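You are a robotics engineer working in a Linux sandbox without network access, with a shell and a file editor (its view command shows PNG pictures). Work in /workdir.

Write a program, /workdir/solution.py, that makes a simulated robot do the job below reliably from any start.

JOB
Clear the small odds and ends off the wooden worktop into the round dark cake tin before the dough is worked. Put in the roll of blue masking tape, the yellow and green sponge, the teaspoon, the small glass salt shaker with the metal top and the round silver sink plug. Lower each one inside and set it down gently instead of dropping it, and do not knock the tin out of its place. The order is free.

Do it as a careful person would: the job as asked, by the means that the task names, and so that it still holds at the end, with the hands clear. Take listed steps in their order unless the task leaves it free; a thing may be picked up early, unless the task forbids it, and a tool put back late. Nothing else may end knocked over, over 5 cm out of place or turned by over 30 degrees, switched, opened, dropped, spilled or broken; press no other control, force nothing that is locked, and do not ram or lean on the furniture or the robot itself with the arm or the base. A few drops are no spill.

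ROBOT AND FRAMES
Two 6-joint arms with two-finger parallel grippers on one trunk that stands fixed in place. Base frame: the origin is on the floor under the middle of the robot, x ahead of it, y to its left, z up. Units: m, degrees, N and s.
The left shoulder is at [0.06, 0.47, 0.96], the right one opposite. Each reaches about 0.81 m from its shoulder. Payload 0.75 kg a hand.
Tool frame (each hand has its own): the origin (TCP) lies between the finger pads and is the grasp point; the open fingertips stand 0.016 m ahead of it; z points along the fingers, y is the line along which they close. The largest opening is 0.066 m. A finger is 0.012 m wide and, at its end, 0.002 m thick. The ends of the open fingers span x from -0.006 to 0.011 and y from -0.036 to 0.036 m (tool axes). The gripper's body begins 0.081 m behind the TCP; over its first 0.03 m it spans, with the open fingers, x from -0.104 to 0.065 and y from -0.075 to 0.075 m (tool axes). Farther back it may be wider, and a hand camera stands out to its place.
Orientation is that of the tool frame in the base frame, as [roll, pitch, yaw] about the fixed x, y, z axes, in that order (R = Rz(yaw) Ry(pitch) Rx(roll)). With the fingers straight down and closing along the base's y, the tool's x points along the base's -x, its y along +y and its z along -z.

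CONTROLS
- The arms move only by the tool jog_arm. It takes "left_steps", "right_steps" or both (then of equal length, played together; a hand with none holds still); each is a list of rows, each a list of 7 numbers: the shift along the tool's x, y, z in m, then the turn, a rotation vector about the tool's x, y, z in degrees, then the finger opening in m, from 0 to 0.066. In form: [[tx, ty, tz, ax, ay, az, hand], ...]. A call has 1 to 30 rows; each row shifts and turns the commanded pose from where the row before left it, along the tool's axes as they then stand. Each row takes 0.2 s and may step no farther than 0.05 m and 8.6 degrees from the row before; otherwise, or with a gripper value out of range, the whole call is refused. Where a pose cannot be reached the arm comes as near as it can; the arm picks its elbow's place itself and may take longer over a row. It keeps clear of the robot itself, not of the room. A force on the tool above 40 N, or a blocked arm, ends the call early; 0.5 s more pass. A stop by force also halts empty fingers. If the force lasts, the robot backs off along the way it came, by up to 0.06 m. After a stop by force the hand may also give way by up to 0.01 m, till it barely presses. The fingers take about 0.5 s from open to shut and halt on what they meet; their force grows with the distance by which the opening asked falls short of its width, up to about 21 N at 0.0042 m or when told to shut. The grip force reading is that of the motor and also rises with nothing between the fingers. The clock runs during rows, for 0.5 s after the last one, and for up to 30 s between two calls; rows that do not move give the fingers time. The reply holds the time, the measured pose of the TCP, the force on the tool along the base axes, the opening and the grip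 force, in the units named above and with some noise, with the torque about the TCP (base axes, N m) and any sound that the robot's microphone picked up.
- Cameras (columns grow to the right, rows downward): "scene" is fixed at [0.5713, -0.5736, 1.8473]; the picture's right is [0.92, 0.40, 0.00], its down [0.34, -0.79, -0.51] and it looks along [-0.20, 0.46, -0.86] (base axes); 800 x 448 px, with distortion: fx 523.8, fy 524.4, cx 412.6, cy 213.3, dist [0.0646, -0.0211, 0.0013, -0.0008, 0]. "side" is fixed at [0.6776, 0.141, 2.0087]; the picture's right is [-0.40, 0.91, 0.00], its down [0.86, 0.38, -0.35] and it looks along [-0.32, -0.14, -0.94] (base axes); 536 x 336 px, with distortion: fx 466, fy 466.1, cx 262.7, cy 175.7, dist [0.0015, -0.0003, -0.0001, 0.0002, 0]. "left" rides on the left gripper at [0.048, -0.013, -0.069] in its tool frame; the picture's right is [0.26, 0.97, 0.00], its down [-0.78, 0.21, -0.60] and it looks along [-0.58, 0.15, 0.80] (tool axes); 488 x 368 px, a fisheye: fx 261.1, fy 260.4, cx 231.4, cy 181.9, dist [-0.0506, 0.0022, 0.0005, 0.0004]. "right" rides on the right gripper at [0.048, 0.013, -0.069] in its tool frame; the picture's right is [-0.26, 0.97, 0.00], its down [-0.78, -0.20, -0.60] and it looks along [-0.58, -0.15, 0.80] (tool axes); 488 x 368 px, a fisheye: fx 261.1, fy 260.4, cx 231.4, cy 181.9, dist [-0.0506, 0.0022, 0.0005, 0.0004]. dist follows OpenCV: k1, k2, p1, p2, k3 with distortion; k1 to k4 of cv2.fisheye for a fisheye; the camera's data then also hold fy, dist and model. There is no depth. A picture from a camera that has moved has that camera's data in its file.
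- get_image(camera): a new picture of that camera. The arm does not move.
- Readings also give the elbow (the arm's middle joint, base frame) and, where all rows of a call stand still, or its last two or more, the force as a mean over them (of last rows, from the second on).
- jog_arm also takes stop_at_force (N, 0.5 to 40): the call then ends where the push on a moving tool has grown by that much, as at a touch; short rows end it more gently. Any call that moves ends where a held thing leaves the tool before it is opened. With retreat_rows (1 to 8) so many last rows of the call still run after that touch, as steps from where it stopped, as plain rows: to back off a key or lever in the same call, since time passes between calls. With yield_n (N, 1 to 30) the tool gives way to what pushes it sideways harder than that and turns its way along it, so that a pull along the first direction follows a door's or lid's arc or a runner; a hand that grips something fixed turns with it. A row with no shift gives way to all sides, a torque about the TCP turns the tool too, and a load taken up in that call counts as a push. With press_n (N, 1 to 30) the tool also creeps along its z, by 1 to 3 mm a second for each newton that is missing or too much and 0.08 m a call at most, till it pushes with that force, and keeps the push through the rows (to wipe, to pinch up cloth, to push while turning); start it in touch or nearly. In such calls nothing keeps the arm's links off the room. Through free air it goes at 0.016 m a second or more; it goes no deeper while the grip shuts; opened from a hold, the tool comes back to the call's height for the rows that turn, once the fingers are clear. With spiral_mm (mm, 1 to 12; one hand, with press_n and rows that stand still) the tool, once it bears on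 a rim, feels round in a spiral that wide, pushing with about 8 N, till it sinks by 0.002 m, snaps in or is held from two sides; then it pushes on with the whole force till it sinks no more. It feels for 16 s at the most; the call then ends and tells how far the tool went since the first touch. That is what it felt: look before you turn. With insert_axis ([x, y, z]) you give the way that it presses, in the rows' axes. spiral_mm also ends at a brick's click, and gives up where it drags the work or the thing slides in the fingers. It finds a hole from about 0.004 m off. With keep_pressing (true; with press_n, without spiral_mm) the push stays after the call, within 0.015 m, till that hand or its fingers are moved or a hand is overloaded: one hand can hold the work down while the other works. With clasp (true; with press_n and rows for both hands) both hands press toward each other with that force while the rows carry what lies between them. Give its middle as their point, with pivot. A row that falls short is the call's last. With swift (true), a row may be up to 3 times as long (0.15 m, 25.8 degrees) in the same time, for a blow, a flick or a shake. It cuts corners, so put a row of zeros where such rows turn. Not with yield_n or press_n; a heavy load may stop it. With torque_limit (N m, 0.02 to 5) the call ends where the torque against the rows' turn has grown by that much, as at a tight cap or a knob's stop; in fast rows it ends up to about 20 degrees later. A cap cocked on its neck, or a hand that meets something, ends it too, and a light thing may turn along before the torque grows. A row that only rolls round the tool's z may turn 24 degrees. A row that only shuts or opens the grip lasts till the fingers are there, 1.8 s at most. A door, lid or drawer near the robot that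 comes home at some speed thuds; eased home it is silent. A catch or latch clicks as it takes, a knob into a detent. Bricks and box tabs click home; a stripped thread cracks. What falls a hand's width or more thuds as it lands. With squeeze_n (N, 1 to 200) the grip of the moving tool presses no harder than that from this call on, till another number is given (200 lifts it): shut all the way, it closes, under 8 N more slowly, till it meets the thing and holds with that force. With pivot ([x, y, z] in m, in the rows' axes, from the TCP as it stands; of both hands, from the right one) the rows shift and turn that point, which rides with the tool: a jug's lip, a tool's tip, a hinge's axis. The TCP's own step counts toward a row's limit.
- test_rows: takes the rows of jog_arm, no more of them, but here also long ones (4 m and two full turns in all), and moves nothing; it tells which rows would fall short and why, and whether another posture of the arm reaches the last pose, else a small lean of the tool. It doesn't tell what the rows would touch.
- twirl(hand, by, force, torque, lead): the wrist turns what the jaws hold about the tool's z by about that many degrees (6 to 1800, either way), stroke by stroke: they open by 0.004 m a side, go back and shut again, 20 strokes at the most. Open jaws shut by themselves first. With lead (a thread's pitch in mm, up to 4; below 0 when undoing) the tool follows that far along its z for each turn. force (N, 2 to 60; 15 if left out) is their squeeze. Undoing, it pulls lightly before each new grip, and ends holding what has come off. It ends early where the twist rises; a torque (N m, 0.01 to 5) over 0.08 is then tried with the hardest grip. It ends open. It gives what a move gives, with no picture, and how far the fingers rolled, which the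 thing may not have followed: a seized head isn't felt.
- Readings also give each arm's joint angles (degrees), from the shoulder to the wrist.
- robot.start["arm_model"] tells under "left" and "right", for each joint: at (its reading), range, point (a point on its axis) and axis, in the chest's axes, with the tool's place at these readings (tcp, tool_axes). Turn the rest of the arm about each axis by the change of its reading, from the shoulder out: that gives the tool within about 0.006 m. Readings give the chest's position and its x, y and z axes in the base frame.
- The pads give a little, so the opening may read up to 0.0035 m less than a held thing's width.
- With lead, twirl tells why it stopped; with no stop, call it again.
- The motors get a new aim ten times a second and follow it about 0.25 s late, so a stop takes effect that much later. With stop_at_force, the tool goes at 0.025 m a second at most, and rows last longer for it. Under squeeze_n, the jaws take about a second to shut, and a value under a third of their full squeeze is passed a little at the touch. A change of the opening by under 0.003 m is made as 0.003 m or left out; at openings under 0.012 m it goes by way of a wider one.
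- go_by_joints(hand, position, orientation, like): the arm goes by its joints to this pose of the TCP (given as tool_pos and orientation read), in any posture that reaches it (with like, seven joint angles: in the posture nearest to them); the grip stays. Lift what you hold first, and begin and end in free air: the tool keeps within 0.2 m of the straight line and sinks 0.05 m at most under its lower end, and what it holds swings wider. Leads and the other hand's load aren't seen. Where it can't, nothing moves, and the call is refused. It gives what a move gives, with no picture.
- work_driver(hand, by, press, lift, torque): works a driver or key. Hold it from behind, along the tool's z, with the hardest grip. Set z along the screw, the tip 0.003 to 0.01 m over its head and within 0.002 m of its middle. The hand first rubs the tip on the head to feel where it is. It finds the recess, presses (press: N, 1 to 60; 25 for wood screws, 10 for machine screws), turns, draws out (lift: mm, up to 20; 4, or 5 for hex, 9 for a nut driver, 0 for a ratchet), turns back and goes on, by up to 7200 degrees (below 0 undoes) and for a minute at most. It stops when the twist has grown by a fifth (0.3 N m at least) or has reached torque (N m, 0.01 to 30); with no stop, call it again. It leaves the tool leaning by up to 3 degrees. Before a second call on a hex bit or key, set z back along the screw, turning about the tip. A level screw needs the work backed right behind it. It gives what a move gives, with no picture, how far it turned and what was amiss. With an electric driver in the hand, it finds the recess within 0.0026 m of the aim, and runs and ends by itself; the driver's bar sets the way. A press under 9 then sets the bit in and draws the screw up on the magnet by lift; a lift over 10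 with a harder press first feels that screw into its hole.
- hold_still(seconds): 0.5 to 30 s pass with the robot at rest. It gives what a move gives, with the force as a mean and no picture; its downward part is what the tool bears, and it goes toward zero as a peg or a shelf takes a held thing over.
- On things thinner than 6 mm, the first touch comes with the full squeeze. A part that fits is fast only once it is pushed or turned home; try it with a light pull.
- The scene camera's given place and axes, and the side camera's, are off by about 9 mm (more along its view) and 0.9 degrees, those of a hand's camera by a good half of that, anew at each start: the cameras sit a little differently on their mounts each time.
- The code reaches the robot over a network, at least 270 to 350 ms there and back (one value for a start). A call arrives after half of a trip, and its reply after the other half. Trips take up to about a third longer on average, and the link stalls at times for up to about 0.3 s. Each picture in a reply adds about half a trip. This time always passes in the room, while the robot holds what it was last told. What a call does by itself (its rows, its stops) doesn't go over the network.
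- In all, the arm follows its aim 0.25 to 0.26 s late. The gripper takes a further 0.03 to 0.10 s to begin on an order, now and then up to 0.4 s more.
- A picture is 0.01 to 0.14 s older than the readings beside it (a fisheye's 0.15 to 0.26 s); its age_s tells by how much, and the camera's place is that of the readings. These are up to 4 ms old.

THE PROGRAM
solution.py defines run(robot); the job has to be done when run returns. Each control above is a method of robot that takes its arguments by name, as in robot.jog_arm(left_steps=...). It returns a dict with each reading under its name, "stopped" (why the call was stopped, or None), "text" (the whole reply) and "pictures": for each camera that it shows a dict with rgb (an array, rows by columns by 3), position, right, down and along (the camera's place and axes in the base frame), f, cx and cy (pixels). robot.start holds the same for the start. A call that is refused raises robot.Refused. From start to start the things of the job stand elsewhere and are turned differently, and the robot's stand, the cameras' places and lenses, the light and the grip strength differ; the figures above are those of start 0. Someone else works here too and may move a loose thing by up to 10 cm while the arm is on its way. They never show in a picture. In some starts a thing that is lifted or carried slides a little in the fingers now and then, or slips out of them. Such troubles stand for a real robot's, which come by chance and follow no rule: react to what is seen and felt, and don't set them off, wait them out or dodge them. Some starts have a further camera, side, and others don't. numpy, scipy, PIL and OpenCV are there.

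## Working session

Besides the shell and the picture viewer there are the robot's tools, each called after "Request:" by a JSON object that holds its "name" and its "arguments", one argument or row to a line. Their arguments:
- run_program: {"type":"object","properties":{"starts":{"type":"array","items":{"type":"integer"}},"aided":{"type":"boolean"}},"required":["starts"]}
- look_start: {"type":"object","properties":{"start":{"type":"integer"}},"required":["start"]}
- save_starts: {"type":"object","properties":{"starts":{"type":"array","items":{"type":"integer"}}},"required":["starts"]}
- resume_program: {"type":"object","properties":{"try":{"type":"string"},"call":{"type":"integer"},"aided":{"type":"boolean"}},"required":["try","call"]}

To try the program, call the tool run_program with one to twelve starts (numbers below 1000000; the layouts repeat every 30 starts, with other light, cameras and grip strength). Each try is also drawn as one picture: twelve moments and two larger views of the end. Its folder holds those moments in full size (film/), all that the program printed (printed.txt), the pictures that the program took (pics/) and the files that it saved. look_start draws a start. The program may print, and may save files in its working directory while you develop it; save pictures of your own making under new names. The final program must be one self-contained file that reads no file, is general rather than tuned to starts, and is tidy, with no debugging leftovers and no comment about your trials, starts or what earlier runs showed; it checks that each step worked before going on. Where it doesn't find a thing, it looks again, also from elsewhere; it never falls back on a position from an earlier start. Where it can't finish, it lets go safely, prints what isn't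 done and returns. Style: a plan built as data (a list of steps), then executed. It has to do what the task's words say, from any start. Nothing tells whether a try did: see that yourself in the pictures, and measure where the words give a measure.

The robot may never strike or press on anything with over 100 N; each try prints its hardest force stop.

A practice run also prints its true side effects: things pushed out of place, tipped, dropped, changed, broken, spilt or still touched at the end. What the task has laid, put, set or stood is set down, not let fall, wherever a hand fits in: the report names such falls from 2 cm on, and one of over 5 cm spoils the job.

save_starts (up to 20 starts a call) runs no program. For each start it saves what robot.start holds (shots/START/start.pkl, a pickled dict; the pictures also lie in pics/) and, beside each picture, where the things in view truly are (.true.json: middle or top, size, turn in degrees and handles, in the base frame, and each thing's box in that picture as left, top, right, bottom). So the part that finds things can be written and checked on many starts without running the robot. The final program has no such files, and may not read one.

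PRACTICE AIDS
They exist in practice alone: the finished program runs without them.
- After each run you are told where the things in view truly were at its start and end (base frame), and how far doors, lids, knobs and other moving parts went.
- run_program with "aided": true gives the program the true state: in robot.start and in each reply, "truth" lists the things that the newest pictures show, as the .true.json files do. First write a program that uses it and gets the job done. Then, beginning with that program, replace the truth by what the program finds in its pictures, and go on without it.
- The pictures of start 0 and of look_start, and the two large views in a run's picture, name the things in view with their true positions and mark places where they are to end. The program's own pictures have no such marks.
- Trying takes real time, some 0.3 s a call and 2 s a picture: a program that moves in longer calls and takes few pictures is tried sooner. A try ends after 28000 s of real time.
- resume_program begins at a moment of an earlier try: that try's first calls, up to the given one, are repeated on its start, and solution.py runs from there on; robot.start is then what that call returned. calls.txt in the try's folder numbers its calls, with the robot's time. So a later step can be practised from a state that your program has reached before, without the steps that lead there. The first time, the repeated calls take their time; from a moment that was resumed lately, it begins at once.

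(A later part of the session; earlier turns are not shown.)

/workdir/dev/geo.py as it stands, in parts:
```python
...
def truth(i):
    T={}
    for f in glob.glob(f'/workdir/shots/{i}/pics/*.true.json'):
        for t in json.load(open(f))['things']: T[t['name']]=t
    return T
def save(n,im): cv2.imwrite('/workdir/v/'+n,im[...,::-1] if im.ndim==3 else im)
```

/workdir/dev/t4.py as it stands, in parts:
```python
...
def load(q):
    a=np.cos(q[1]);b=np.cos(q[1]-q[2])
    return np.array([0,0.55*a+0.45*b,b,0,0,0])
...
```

```bash
cd /workdir; ls; ls dev runs v | head -120; cat dev/geo.py; cat dev/kin.py
```

```text
dev
pics
runs
shots
solution.py
start0
v
dev:
base.py
geo.py
kin.py
mot.py
t1.py
t2.py
t3.py
t4.py

runs:
003_start1
004_start7
005_start7
006_start35
006_start44
006_start47
006_start60
007_start44
007_start47
007_start60
008_start7

v:
a.jpg
objs.jpg
scenes0.jpg
scenes12.jpg
scenes18.jpg
scenes24.jpg
scenes6.jpg
scenes_rest.jpg
side.jpg
import numpy as np, cv2, json, pickle, glob
from scipy.spatial.transform import Rotation as Rot
def axes(p): return np.array([p['right'],p['down'],p['along']],float)
def project(p,P):
    P=np.asarray(P,float); c=(P-np.asarray(p['position']))@axes(p).T
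    k=np.asarray(p['dist'],float)
    if p['model']=='fisheye':
        r=np.hypot(c[...,0],c[...,1])+1e-12; t=np.arctan2(r,c[...,2]); t2=t*t
        s=t*(1+t2*(k[0]+t2*(k[1]+t2*(k[2]+t2*k[3]))))/r
        x,y=c[...,0]*s,c[...,1]*s
    else:
        a,b=c[...,0]/c[...,2],c[...,1]/c[...,2]; r2=a*a+b*b
        s=1+r2*(k[0]+r2*(k[1]+r2*k[4]))
        x=a*s+2*k[2]*a*b+k[3]*(r2+2*a*a); y=b*s+k[2]*(r2+2*b*b)+2*k[3]*a*b
    return np.stack([x*p['f']+p['cx'],y*p['fy']+p['cy']],-1)
def rays(p,uv):
    uv=np.asarray(uv,float).reshape(-1,1,2); K=np.array([[p['f'],0,p['cx']],[0,p['fy'],p['cy']],[0,0,1]])
    if p['model']=='fisheye':
        x=(uv[:,0,0]-p['cx'])/p['f'];y=(uv[:,0,1]-p['cy'])/p['fy'];rd=np.hypot(x,y)+1e-12;t=rd.copy();k=p['dist']
        for _ in range(10):
            t2=t*t;t=rd/(1+t2*(k[0]+t2*(k[1]+t2*(k[2]+t2*k[3]))))
        d=np.stack([np.sin(t)*x/rd,np.sin(t)*y/rd,np.cos(t)],-1)
    else:
        n=cv2.undistortPoints(uv,K,np.asarray(p['dist'],float))[:,0]; d=np.c_[n,np.ones(len(n))]; d/=np.linalg.norm(d,axis=1)[:,None]
    return d@axes(p)
def ortho(p,x0,x1,y0,y1,res,z=0.9):
    X,Y=np.meshgrid(np.arange(x0,x1,res),np.arange(y0,y1,res),indexing='ij')
    uv=project(p,np.stack([X,Y,np.full_like(X,z)],-1)).astype(np.float32)
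    return cv2.remap(p['rgb'],uv[...,0],uv[...,1],cv2.INTER_LINEAR)
def start(i): return pickle.load(open(f'/workdir/shots/{i}/start.pkl','rb'))
def truth(i):
    T={}
    for f in glob.glob(f'/workdir/shots/{i}/pics/*.true.json'):
        for t in json.load(open(f))['things']: T[t['name']]=t
    return T
def save(n,im): cv2.imwrite('/workdir/v/'+n,im[...,::-1] if im.ndim==3 else im)
import numpy as np
from scipy.spatial.transform import Rotation as Rot
UPPER,FORE,WRIST=0.3059,0.3000,0.1997
SHOULDER={'left':np.array([0.06,0.47,0.96]),'right':np.array([0.06,-0.47,0.96])}
TOOL=np.array([[0,0,1.],[0,1,0],[-1,0,0]])
def rot(axis,a):
    a=np.asarray(a,float);c,s=np.cos(a),np.sin(a);i,j=(axis+1)%3,(axis+2)%3
    m=np.zeros(a.shape+(3,3));m[...,axis,axis]=1;m[...,i,i]=m[...,j,j]=c;m[...,j,i]=s;m[...,i,j]=-s
    return m
def joints(h,p,R):
    w=p-WRIST*R[...,2]-SHOULDER[h]
    d=np.linalg.norm(w,axis=-1);az=np.arctan2(w[...,1],w[...,0])
    bend=np.arccos(np.clip((d*d-UPPER**2-FORE**2)/(2*UPPER*FORE),-1,1))
    lift=np.arcsin(w[...,2]/d)+np.arctan2(FORE*np.sin(bend),UPPER+FORE*np.cos(bend))
    m=np.swapaxes(rot(2,az)@rot(1,bend-lift),-1,-2)@R@TOOL.T
    return np.stack([az,lift,bend,np.arctan2(m[...,1,0],-m[...,2,0]),np.arccos(np.clip(m[...,0,0],-1,1)),np.arctan2(m[...,0,1],m[...,0,2])],-1)
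def pose(h,q):
    az,lift,bend,a,b,c=np.moveaxis(q,-1,0)
    U=rot(2,az)@rot(1,-lift);F=U@rot(1,bend);R=F@rot(0,a)@rot(1,b)@rot(0,c)@TOOL
    return SHOULDER[h]+UPPER*U[...,0]+FORE*F[...,0]+WRIST*R[...,2],R
def attitude(yaw,lean): return rot(2,yaw)@rot(1,np.pi-np.asarray(lean))
```

```bash
cd /workdir; cat dev/mot.py; cat shots/0/pics/000_scene.true.json | head -150
```

```text
import numpy as np
from scipy.spatial.transform import Rotation as Rot
UPPER,FORE,WRIST=0.3059,0.3000,0.1997
SHOULDER={'left':np.array([0.06,0.47,0.96]),'right':np.array([0.06,-0.47,0.96])}
TOOL=np.array([[0,0,1.],[0,1,0],[-1,0,0]])
def rot(axis,a):
    a=np.asarray(a,float);c,s=np.cos(a),np.sin(a);i,j=(axis+1)%3,(axis+2)%3
    m=np.zeros(a.shape+(3,3));m[...,axis,axis]=1;m[...,i,i]=m[...,j,j]=c;m[...,j,i]=s;m[...,i,j]=-s
    return m
def joints(h,p,R):
    w=p-WRIST*R[...,2]-SHOULDER[h]
    d=np.linalg.norm(w,axis=-1);az=np.arctan2(w[...,1],w[...,0])
    bend=np.arccos(np.clip((d*d-UPPER**2-FORE**2)/(2*UPPER*FORE),-1,1))
    lift=np.arcsin(w[...,2]/d)+np.arctan2(FORE*np.sin(bend),UPPER+FORE*np.cos(bend))
    m=np.swapaxes(rot(2,az)@rot(1,bend-lift),-1,-2)@R@TOOL.T
    return np.stack([az,lift,bend,np.arctan2(m[...,1,0],-m[...,2,0]),np.arccos(np.clip(m[...,0,0],-1,1)),np.arctan2(m[...,0,1],m[...,0,2])],-1)
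def pose(h,q):
    az,lift,bend,a,b,c=np.moveaxis(q,-1,0)
    U=rot(2,az)@rot(1,-lift);F=U@rot(1,bend);R=F@rot(0,a)@rot(1,b)@rot(0,c)@TOOL
    return SHOULDER[h]+UPPER*U[...,0]+FORE*F[...,0]+WRIST*R[...,2],R
def attitude(yaw,lean): return rot(2,yaw)@rot(1,np.pi-np.asarray(lean))
def slack(q):
    load=0.55*np.cos(q[1])+0.45*np.cos(q[1]-q[2])
    sag=np.radians([0,1.8*load,-0.45*np.cos(q[1]-q[2]),0,0,0])
    return sag,np.radians([0.17,0.3+1.15*load,0.42,0.15,0.22,0.18])
class Hand:
    def __init__(s,robot,h):
        s.robot,s.side=robot,h;s.note(robot.start);s.aim=s.q+slack(s.q)[0];s.opening=0.066
    def note(s,r):
        s.last=r;s.pos=np.array(r[s.side+'_tool_pos']);s.rot=Rot.from_euler('xyz',r[s.side+'_orientation'],degrees=True).as_matrix();s.q=joints(s.side,s.pos,s.rot)
    def follow(s,Q,**k):
        rows=[];q=s.q;aim=s.aim;p,R=pose(s.side,aim)
        for goal in Q:
            sag,fr=slack(goal);d=goal-q
            lag=np.clip(aim-q-sag+fr*d/np.radians(0.03),-fr,fr)
            aim=goal+sag+lag;q=goal
            pn,Rn=pose(s.side,aim)
            t,r=R.T@(pn-p),Rot.from_matrix(R.T@Rn).as_rotvec(degrees=True)
            n=int(max(np.linalg.norm(t)/0.048,np.linalg.norm(r)/8.4))+1
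            for i in range(n): rows.append([*Rot.from_rotvec(-r*i/n,degrees=True).apply(t/n),*(r/n),s.opening])
            p,R=pn,Rn
        rows.append([0]*6+[s.opening])
        for i in range(0,len(rows),30):
            s.note(s.robot.jog_arm(**{s.side+'_steps':[[float(v) for v in r] for r in rows[i:i+30]]},**k))
            if s.last['stopped']: print(s.last['stopped']); s.aim=s.q+slack(s.q)[0];return False
        s.aim=aim-(q-s.q)
        return True
    def line(s,p,R=None,step=0.02,quiet=False,**k):
        R=s.rot if R is None else R;p=np.array(p,float)
        r=Rot.from_matrix(s.rot.T@R).as_rotvec()
        n=int(max(np.linalg.norm(p-s.pos)/step,np.linalg.norm(r)/0.12))+1
        t=np.arange(1,n+1)[:,None]/n
        s.follow(joints(s.side,s.pos+(p-s.pos)*t,s.rot@Rot.from_rotvec(r*t).as_matrix()),**k)
        if not quiet: print(s.side[0],p.round(3),'err',((s.pos-p)*1e3).round(1),Rot.from_matrix(s.rot@R.T).as_rotvec(degrees=True).round(1),s.last[s.side+'_ft_force'])
    def press(s,n=8,f=2):
        r=s.robot.jog_arm(**{s.side+'_steps':[[0]*6+[s.opening]]*n},press_n=f,insert_axis=[float(v) for v in -s.rot[2]])
        t0=s.last['time'];p0=s.pos;s.note(r);s.aim=s.q+slack(s.q)[0]
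        print('press',p0,'->',s.pos,r[s.side+'_ft_force'],r['stopped'],round(r['time']-t0,1),[l for l in r['text'].split('\n') if 'press' in l])
{"time_s": 0.0, "things": [{"name": "masking tape", "centre": [0.379, 0.399, 0.912], "size": [0.112, 0.112, 0.025], "yaw": -143.0, "tilt": 0, "foot_top_z": [0.9, 0.925], "box": [477, 34, 524, 75]}, {"name": "cake tin", "centre": [0.483, 0.01, 0.937], "size": [0.21, 0.207, 0.075], "yaw": -90.0, "tilt": 0, "foot_top_z": [0.9, 0.975], "box": [437, 133, 542, 236]}, {"name": "sponge", "centre": [0.483, -0.344, 0.916], "corners": [[0.524, -0.379, 0.903], [0.5, -0.293, 0.917], [0.442, -0.309, 0.903], [0.466, -0.395, 0.903]], "top_z": 0.932, "box": [397, 315, 440, 376]}, {"name": "teaspoon", "centre": [0.527, 0.19, 0.907], "size": [0.14, 0.029, 0.014], "yaw": 39.0, "tilt": 0, "foot_top_z": [0.9, 0.914], "handles": [[0.512, 0.178, 0.907]], "box": [515, 127, 562, 142]}, {"name": "salt shaker", "centre": [0.38, 0.205, 0.944], "size": [0.042, 0.042, 0.088], "yaw": -164.0, "tilt": 0, "foot_top_z": [0.9, 0.988], "box": [464, 84, 484, 120]}, {"name": "plug", "centre": [0.455, -0.182, 0.913], "size": [0.068, 0.068, 0.027], "yaw": -117.0, "tilt": 0, "foot_top_z": [0.9, 0.927], "handles": [[0.455, -0.182, 0.922]], "box": [422, 249, 456, 282]}, {"name": "salt mill", "centre": [0.5, -0.48, 0.99], "size": [0.056, 0.056, 0.18], "yaw": -90.0, "tilt": 0, "foot_top_z": [0.9, 1.08], "box": [376, 392, 413, 443]}]}
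```

View /workdir/start0/pics/000_scene.png

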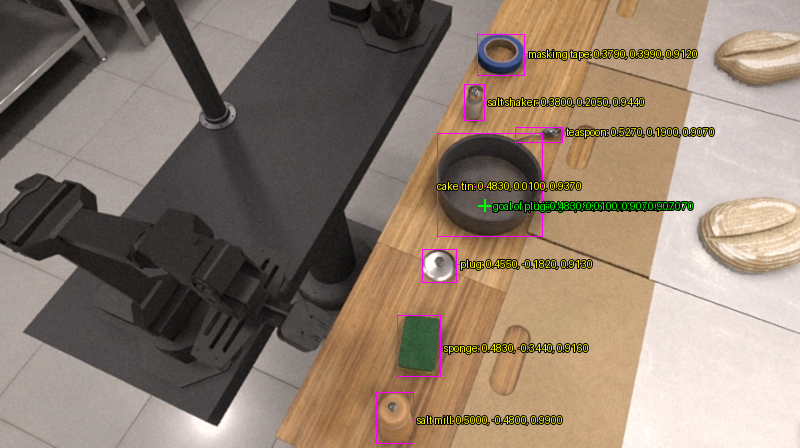

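View /workdir/v/objs.jpg

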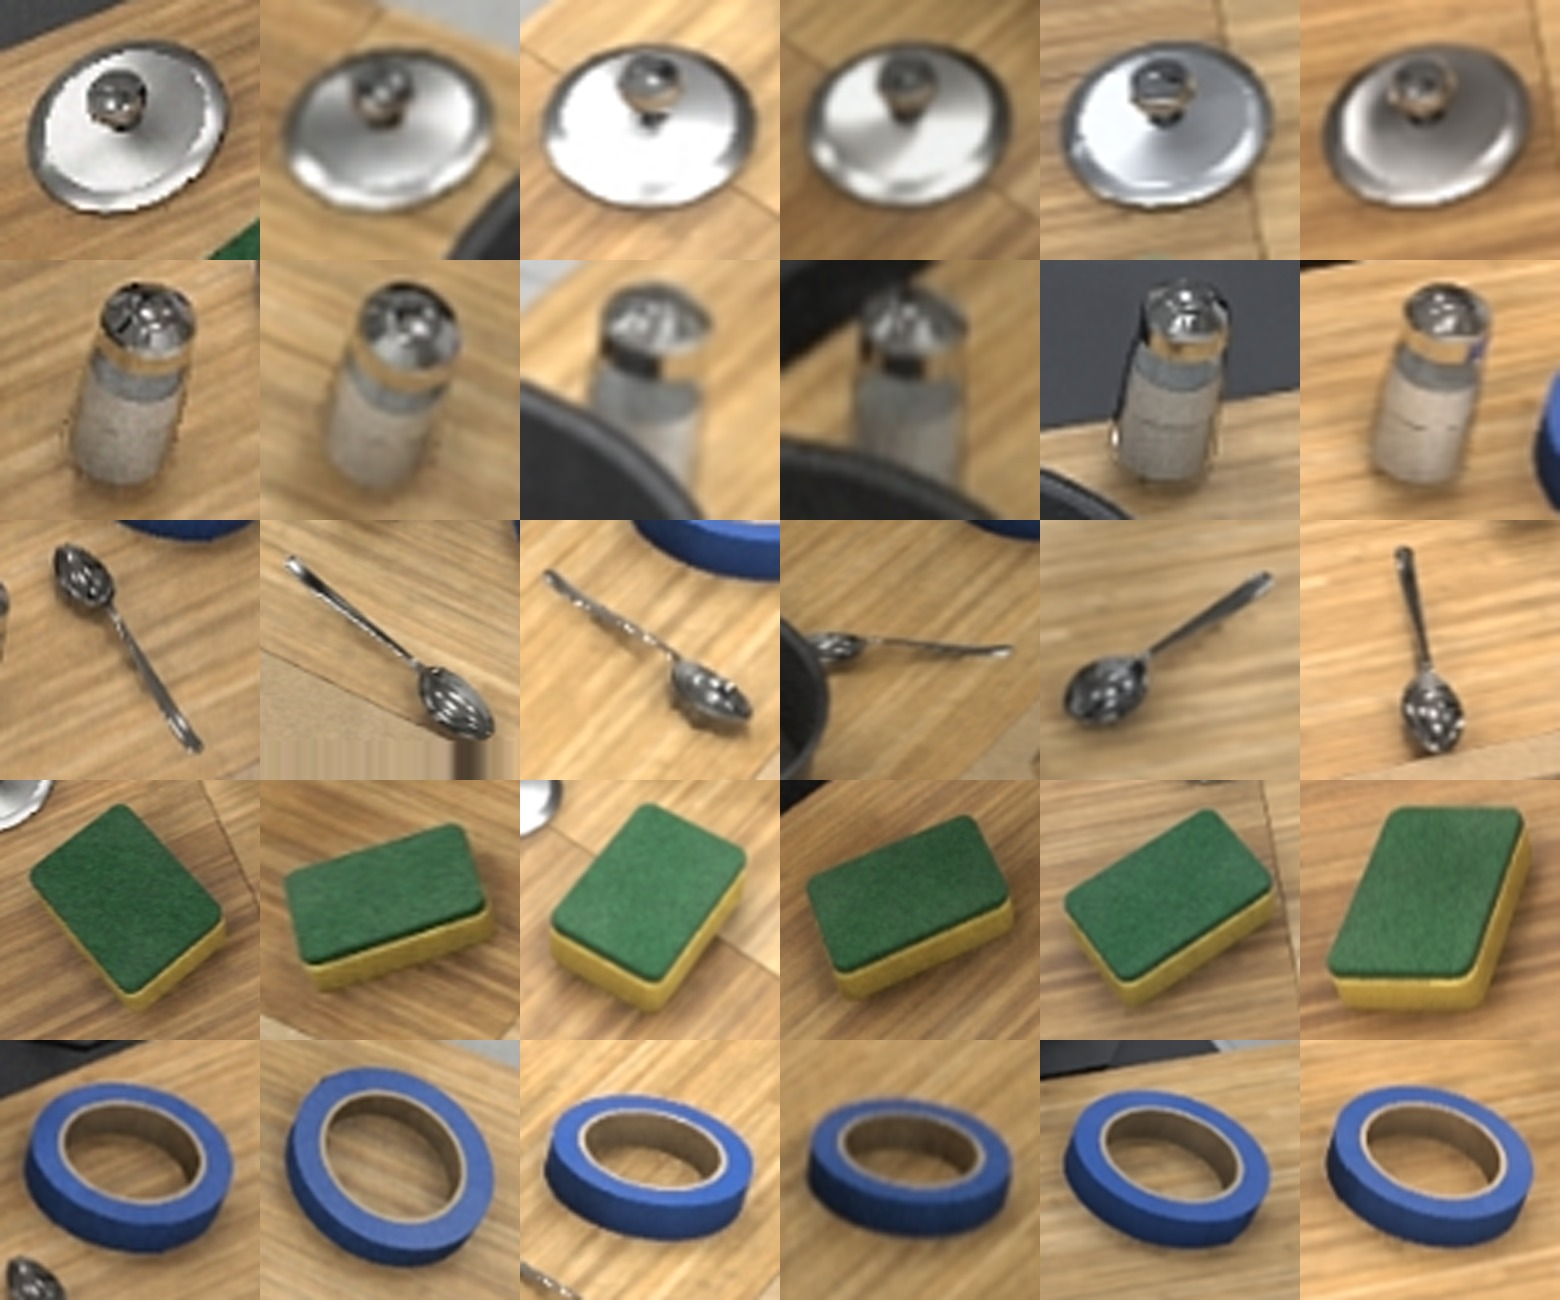

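```bash
cd /workdir; cat > dev/lay.py <<'E'
import sys; sys.path.insert(0,'/workdir/dev')
from geo import *
for i in range(30):
    T=truth(i); s=f'{i:2d} '
    for n in ['cake tin','masking tape','teaspoon','salt shaker','plug','sponge','salt mill']:
        t=T.get(n)
        if t is None: s+=n[-4:]+' ---   '; continue
        c=t['centre']; s+=f"{n[-4:]} {c[0]:.3f},{c[1]:+.3f}"
        if n=='teaspoon': s+=f"@{t['yaw']:4.0f}"
        if n=='sponge':
            k=np.array(t['corners']); d=k[1]-k[0]; d2=k[2]-k[1]
            d=d if np.hypot(*d[:2])>np.hypot(*d2[:2]) else d2
            s+=f"@{np.degrees(np.arctan2(d[1],d[0]))%180:4.0f}"
        s+=' '
    print(s)
E
python dev/lay.py
```

```text
 0  tin 0.483,+0.010 tape 0.379,+0.399 poon 0.527,+0.190@  39 aker 0.380,+0.205 plug 0.455,-0.182 onge 0.483,-0.344@ 106 mill 0.500,-0.480 
 1  tin 0.402,-0.024 tape 0.445,+0.431 poon 0.434,+0.239@  19 aker 0.310,+0.196 plug 0.328,-0.250 onge 0.430,-0.400@ 130 mill ---   
 2  tin 0.317,-0.084 tape 0.307,+0.322 poon 0.402,+0.215@ 173 aker 0.383,+0.118 plug 0.272,-0.339 onge 0.389,-0.297@  16 mill ---   
 3  tin 0.413,-0.088 tape 0.445,+0.349 poon 0.447,+0.149@-122 aker 0.302,+0.212 plug 0.322,-0.355 onge 0.427,-0.355@  71 mill ---   
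 4  tin 0.436,-0.014 tape 0.427,+0.397 poon 0.557,+0.303@  71 aker 0.464,+0.274 plug 0.368,-0.201 onge 0.515,-0.328@ 140 mill 0.500,-0.530 
 5  tin 0.401,+0.009 tape 0.494,+0.385 poon 0.508,+0.249@ -22 aker 0.407,+0.160 plug 0.383,-0.183 onge 0.498,-0.200@  96 mill 0.500,-0.480 
 6  tin 0.400,-0.052 tape 0.424,+0.362 poon 0.454,+0.150@-137 aker 0.351,+0.110 plug 0.416,-0.233 onge 0.388,-0.379@  69 mill ---   
 7  tin 0.383,+0.010 tape 0.319,+0.438 poon 0.390,+0.224@ -64 aker 0.243,+0.157 plug 0.287,-0.206 onge 0.407,-0.242@ 117 mill 0.400,-0.480 
 8  tin 0.352,-0.110 tape 0.391,+0.362 poon 0.340,+0.173@ 164 aker 0.401,+0.075 plug 0.274,-0.446 onge 0.437,-0.398@ 101 mill 0.400,-0.580 
 9  tin 0.398,+0.006 tape 0.378,+0.396 poon 0.480,+0.209@ -21 aker 0.345,+0.202 plug 0.376,-0.276 onge 0.476,-0.205@  93 mill 0.450,-0.430 
10  tin 0.433,-0.090 tape 0.377,+0.376 poon 0.407,+0.043@ 179 aker 0.311,+0.238 plug 0.305,-0.402 onge 0.430,-0.284@ 114 mill ---   
11  tin 0.374,-0.078 tape 0.426,+0.303 poon 0.476,+0.108@ -19 aker 0.390,+0.205 plug 0.415,-0.323 onge 0.444,-0.477@ 164 mill ---   
12  tin 0.376,-0.079 tape 0.440,+0.416 poon 0.423,+0.154@  77 aker 0.312,+0.241 plug 0.319,-0.312 onge 0.471,-0.310@ 146 mill ---   
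13  tin 0.384,-0.053 tape 0.426,+0.355 poon 0.383,+0.133@   9 aker 0.379,+0.208 plug 0.396,-0.255 onge 0.490,-0.240@  90 mill 0.450,-0.480 
14  tin 0.455,-0.106 tape 0.399,+0.407 poon 0.504,+0.157@-171 aker 0.384,+0.107 plug 0.450,-0.335 onge 0.540,-0.290@  90 mill 0.500,-0.530 
15  tin 0.375,-0.042 tape 0.459,+0.277 poon 0.440,+0.162@ 158 aker 0.294,+0.245 plug 0.343,-0.286 onge 0.458,-0.309@  65 mill ---   
16  tin 0.346,-0.029 tape 0.394,+0.374 poon 0.424,+0.220@ -96 aker 0.251,+0.136 plug 0.267,-0.365 onge 0.434,-0.307@ 107 mill ---   
17  tin 0.335,-0.051 tape 0.296,+0.401 poon 0.338,+0.268@ 175 aker 0.402,+0.164 plug 0.281,-0.259 onge 0.376,-0.383@  42 mill ---   
18  tin 0.390,-0.139 tape 0.447,+0.325 poon 0.417,+0.054@   5 aker 0.339,+0.254 plug 0.365,-0.463 onge 0.465,-0.352@  93 mill ---   
19  tin 0.380,-0.059 tape 0.447,+0.445 poon 0.376,+0.222@  -3 aker 0.292,+0.126 plug 0.338,-0.297 onge 0.469,-0.320@ 155 mill ---   
20  tin 0.410,-0.139 tape 0.409,+0.276 poon 0.439,+0.039@  23 aker 0.331,+0.133 plug 0.312,-0.325 onge 0.434,-0.438@  65 mill ---   
21  tin 0.418,-0.036 tape 0.420,+0.406 poon 0.467,+0.150@  36 aker 0.307,+0.281 plug 0.365,-0.328 onge 0.473,-0.376@  55 mill ---   
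22  tin 0.383,-0.134 tape 0.422,+0.393 poon 0.425,+0.110@-103 aker 0.348,+0.026 plug 0.328,-0.427 onge 0.466,-0.440@  17 mill 0.450,-0.580 
23  tin 0.433,-0.040 tape 0.406,+0.372 poon 0.455,+0.162@  55 aker 0.348,+0.121 plug 0.359,-0.199 onge 0.441,-0.402@  86 mill ---   
24  tin 0.413,-0.044 tape 0.464,+0.302 poon 0.361,+0.134@ 167 aker 0.317,+0.263 plug 0.331,-0.368 onge 0.472,-0.302@ 140 mill ---   
25  tin 0.402,-0.012 tape 0.429,+0.454 poon 0.447,+0.219@   2 aker 0.335,+0.205 plug 0.356,-0.391 onge 0.469,-0.259@  73 mill ---   
26  tin 0.380,-0.142 tape 0.389,+0.314 poon 0.459,+0.067@ -87 aker 0.385,+0.166 plug 0.478,-0.361 onge 0.452,-0.482@  65 mill ---   
27  tin 0.483,+0.010 tape 0.396,+0.456 poon 0.514,+0.221@ 109 aker 0.363,+0.252 plug 0.426,-0.322 onge 0.520,-0.176@ 151 mill 0.500,-0.480 
28  tin 0.378,+0.050 tape 0.384,+0.438 poon 0.427,+0.298@  41 aker 0.315,+0.267 plug 0.433,-0.267 onge 0.471,-0.160@ 160 mill 0.450,-0.480 
29  tin 0.373,+0.058 tape 0.438,+0.499 poon 0.471,+0.254@ 161 aker 0.376,+0.363 plug 0.346,-0.234 onge 0.391,-0.340@ 164 mill 0.450,-0.480 
```

```bash
cd /workdir; cat > dev/t5.py <<'E'
import sys; sys.path.insert(0,'/workdir/dev')
from geo import *
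for r in ['006_start35','007_start44','007_start47','007_start60']:
    L=pickle.load(open(f'runs/{r}/log.pkl','rb'))
    P=[e for e in L if e[0]=='pic']
    print(r,len(P),[(e[1][0],e[2]) for e in P][:60])
L=pickle.load(open(f'runs/007_start60/log.pkl','rb'))
P=[e for e in L if e[0]=='pic']
ims=[cv2.resize(e[3]['rgb'],None,fx=.55,fy=.55,interpolation=cv2.INTER_AREA) for e in P]
while len(ims)%6: ims.append(ims[0]*0)
save('a.jpg',np.vstack([np.hstack(ims[i:i+6]) for i in range(0,len(ims),6)]))
E
python dev/t5.py | cut -c1-1500
```

```text
006_start35 38 [('l', 'park'), ('r', 'park'), ('l', 'masking tape'), ('l', 'masking tape'), ('l', 'masking tape'), ('l', 'masking tape'), ('l', 'masking tape'), ('l', 'masking tape'), ('l', 'teaspoon'), ('l', 'teaspoon'), ('l', 'teaspoon'), ('l', 'teaspoon'), ('l', 'teaspoon'), ('l', 'teaspoon'), ('l', 'salt shaker'), ('l', 'salt shaker'), ('l', 'salt shaker'), ('l', 'salt shaker'), ('l', 'salt shaker'), ('l', 'salt shaker'), ('l', 'cake tin'), ('l', 'cake tin'), ('l', 'cake tin'), ('r', 'plug'), ('r', 'plug'), ('r', 'plug'), ('r', 'plug'), ('r', 'plug'), ('r', 'plug'), ('r', 'sponge'), ('r', 'sponge'), ('r', 'sponge'), ('r', 'sponge'), ('r', 'sponge'), ('r', 'sponge'), ('r', 'cake tin'), ('r', 'cake tin'), ('r', 'cake tin')]
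007_start44 32 [('l', 'park'), ('r', 'park'), ('l', 'masking tape'), ('l', 'masking tape'), ('l', 'masking tape'), ('l', 'masking tape'), ('l', 'masking tape'), ('l', 'masking tape'), ('l', 'teaspoon'), ('l', 'teaspoon'), ('l', 'teaspoon'), ('l', 'salt shaker'), ('l', 'salt shaker'), ('l', 'salt shaker'), ('l', 'salt shaker'), ('l', 'salt shaker'), ('l', 'salt shaker'), ('r', 'plug'), ('r', 'plug'), ('r', 'plug'), ('r', 'plug'), ('r', 'plug'), ('r', 'plug'), ('r', 'sponge'), ('r', 'sponge'), ('r', 'sponge'), ('r', 'sponge'), ('r', 'sponge'), ('r', 'sponge'), ('r', 'cake tin'), ('r', 'cake tin'), ('r', 'cake tin')]
007_start47 41 [('l', 'park'), ('r', 'park'), ('l', 'masking tape'), ('l', 'masking tape'), ('l', 'masking tape'), ('l', 'masking tape'), ('l', 'masking tape'), ('l', 'masking tape'), ('l', 'teaspoon'), ('l', 'teaspoon'), ('l', 'teaspoon'), ('l', 'teaspoon'), ('l', 'teaspoon'), ('l', 'teaspoon'), ('l', 'salt shaker'), ('l', 'salt shaker'), ('l', 'salt shaker'), ('l', 'salt shaker'), ('l', 'salt shaker'), ('l', 'salt shaker'), ('l', 'cake tin'), ('l', 'cake tin'), ('l', 'cake tin'), ('r', 'plug'), ('r', 'plug'), ('r', 'plug'), ('r', 'plug'), ('r', 'plug'), ('r', 'plug'), ('r', 'sponge'), ('r', 'sponge'), ('r', 'sponge'), ('r', 'sponge'), ('r', 'sponge'), ('r', 'sponge'), ('r', 'cake tin'), ('r', 'cake tin'), ('r', 'cake tin'), ('r', 'cake tin'), ('r', 'cake tin'), ('r', 'cake tin')]
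007_start60 35 [('l', 'park'), ('r', 'park'), ('l', 'masking tape'), ('l', 'masking tape'), ('l', 'masking tape'), ('l', 'masking tape'), ('l', 'masking tape'), ('l', 'masking tape'), ('l', 'teaspoon'), ('l', 'teaspoon'), ('l', 'teaspoon'), ('l', 'salt shaker'), ('l', 'salt shaker'), ('l', 'salt shaker'), ('l', 'salt shaker'), ('l', 'salt shaker'), ('l', 'salt shaker'), ('l', 'cake tin'), ('l', 'cake tin'), ('l', 'cake tin'), ('r', 'plug'), ('r', 'plug'), ('r', 'plug'), ('r', 'plug'), ('r', 'plug'), ('r', 'plug'), ('r', 'sponge'), ('r', 'sponge'), ('r', 'sponge'), ('r', 'sponge'), ('r', 'sponge'), ('r', 'sponge'), ('r', 'cake tin'), ('r', 'cake tin'), ('r', 'cake tin')]
```

View /workdir/v/a.jpg

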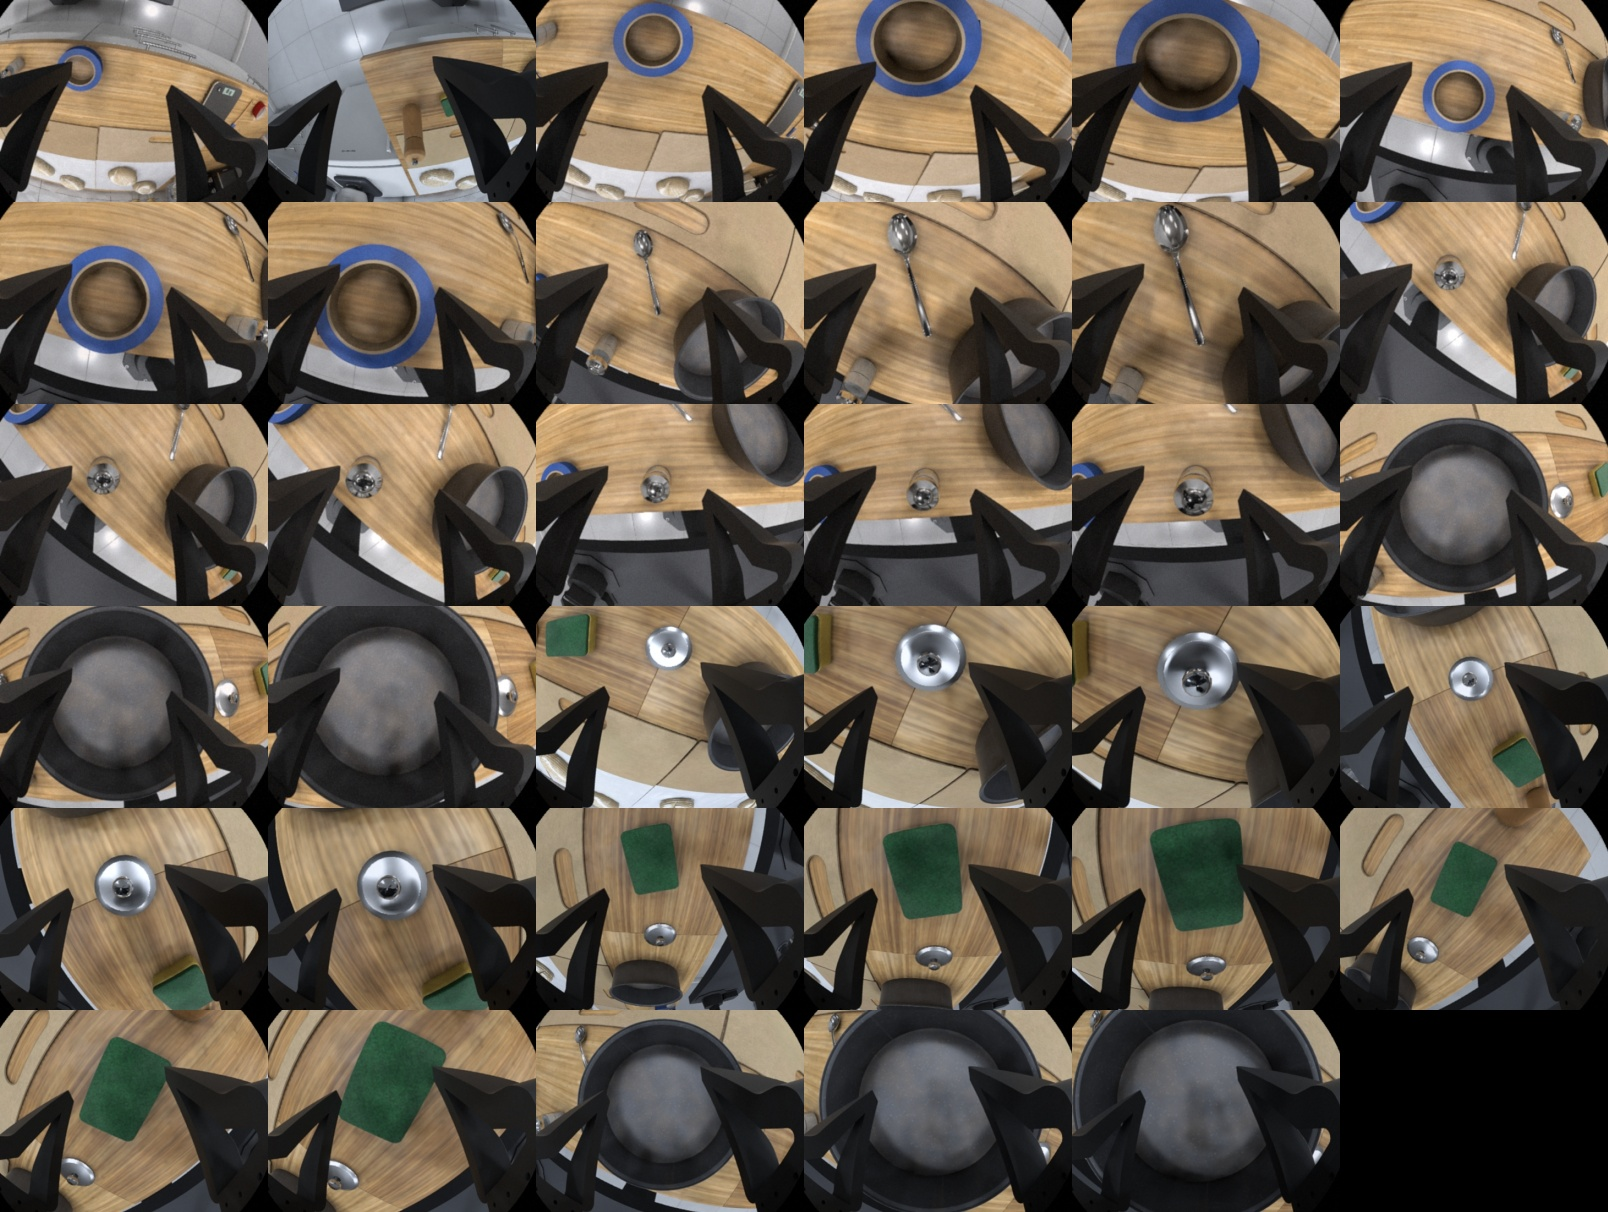

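```bash
cd /workdir; cat > dev/t5.py <<'E'
import sys; sys.path.insert(0,'/workdir/dev')
from geo import *
def pics(r): return [e for e in pickle.load(open(f'runs/{r}/log.pkl','rb')) if e[0]=='pic']
A=pics('007_start60');B=pics('006_start35')
ims=[A[10],A[16],A[25],B[13]]
g=lambda im:(255*(im/255.)**0.7).astype(np.uint8)
ims=[cv2.resize(g(e[3]['rgb']),None,fx=1.6,fy=1.6,interpolation=cv2.INTER_CUBIC) for e in ims]
save('a.jpg',np.vstack([np.hstack(ims[i:i+2]) for i in range(0,len(ims),2)]))
E
python dev/t5.py | cut -c1-1500
```

```text
(no output)
```

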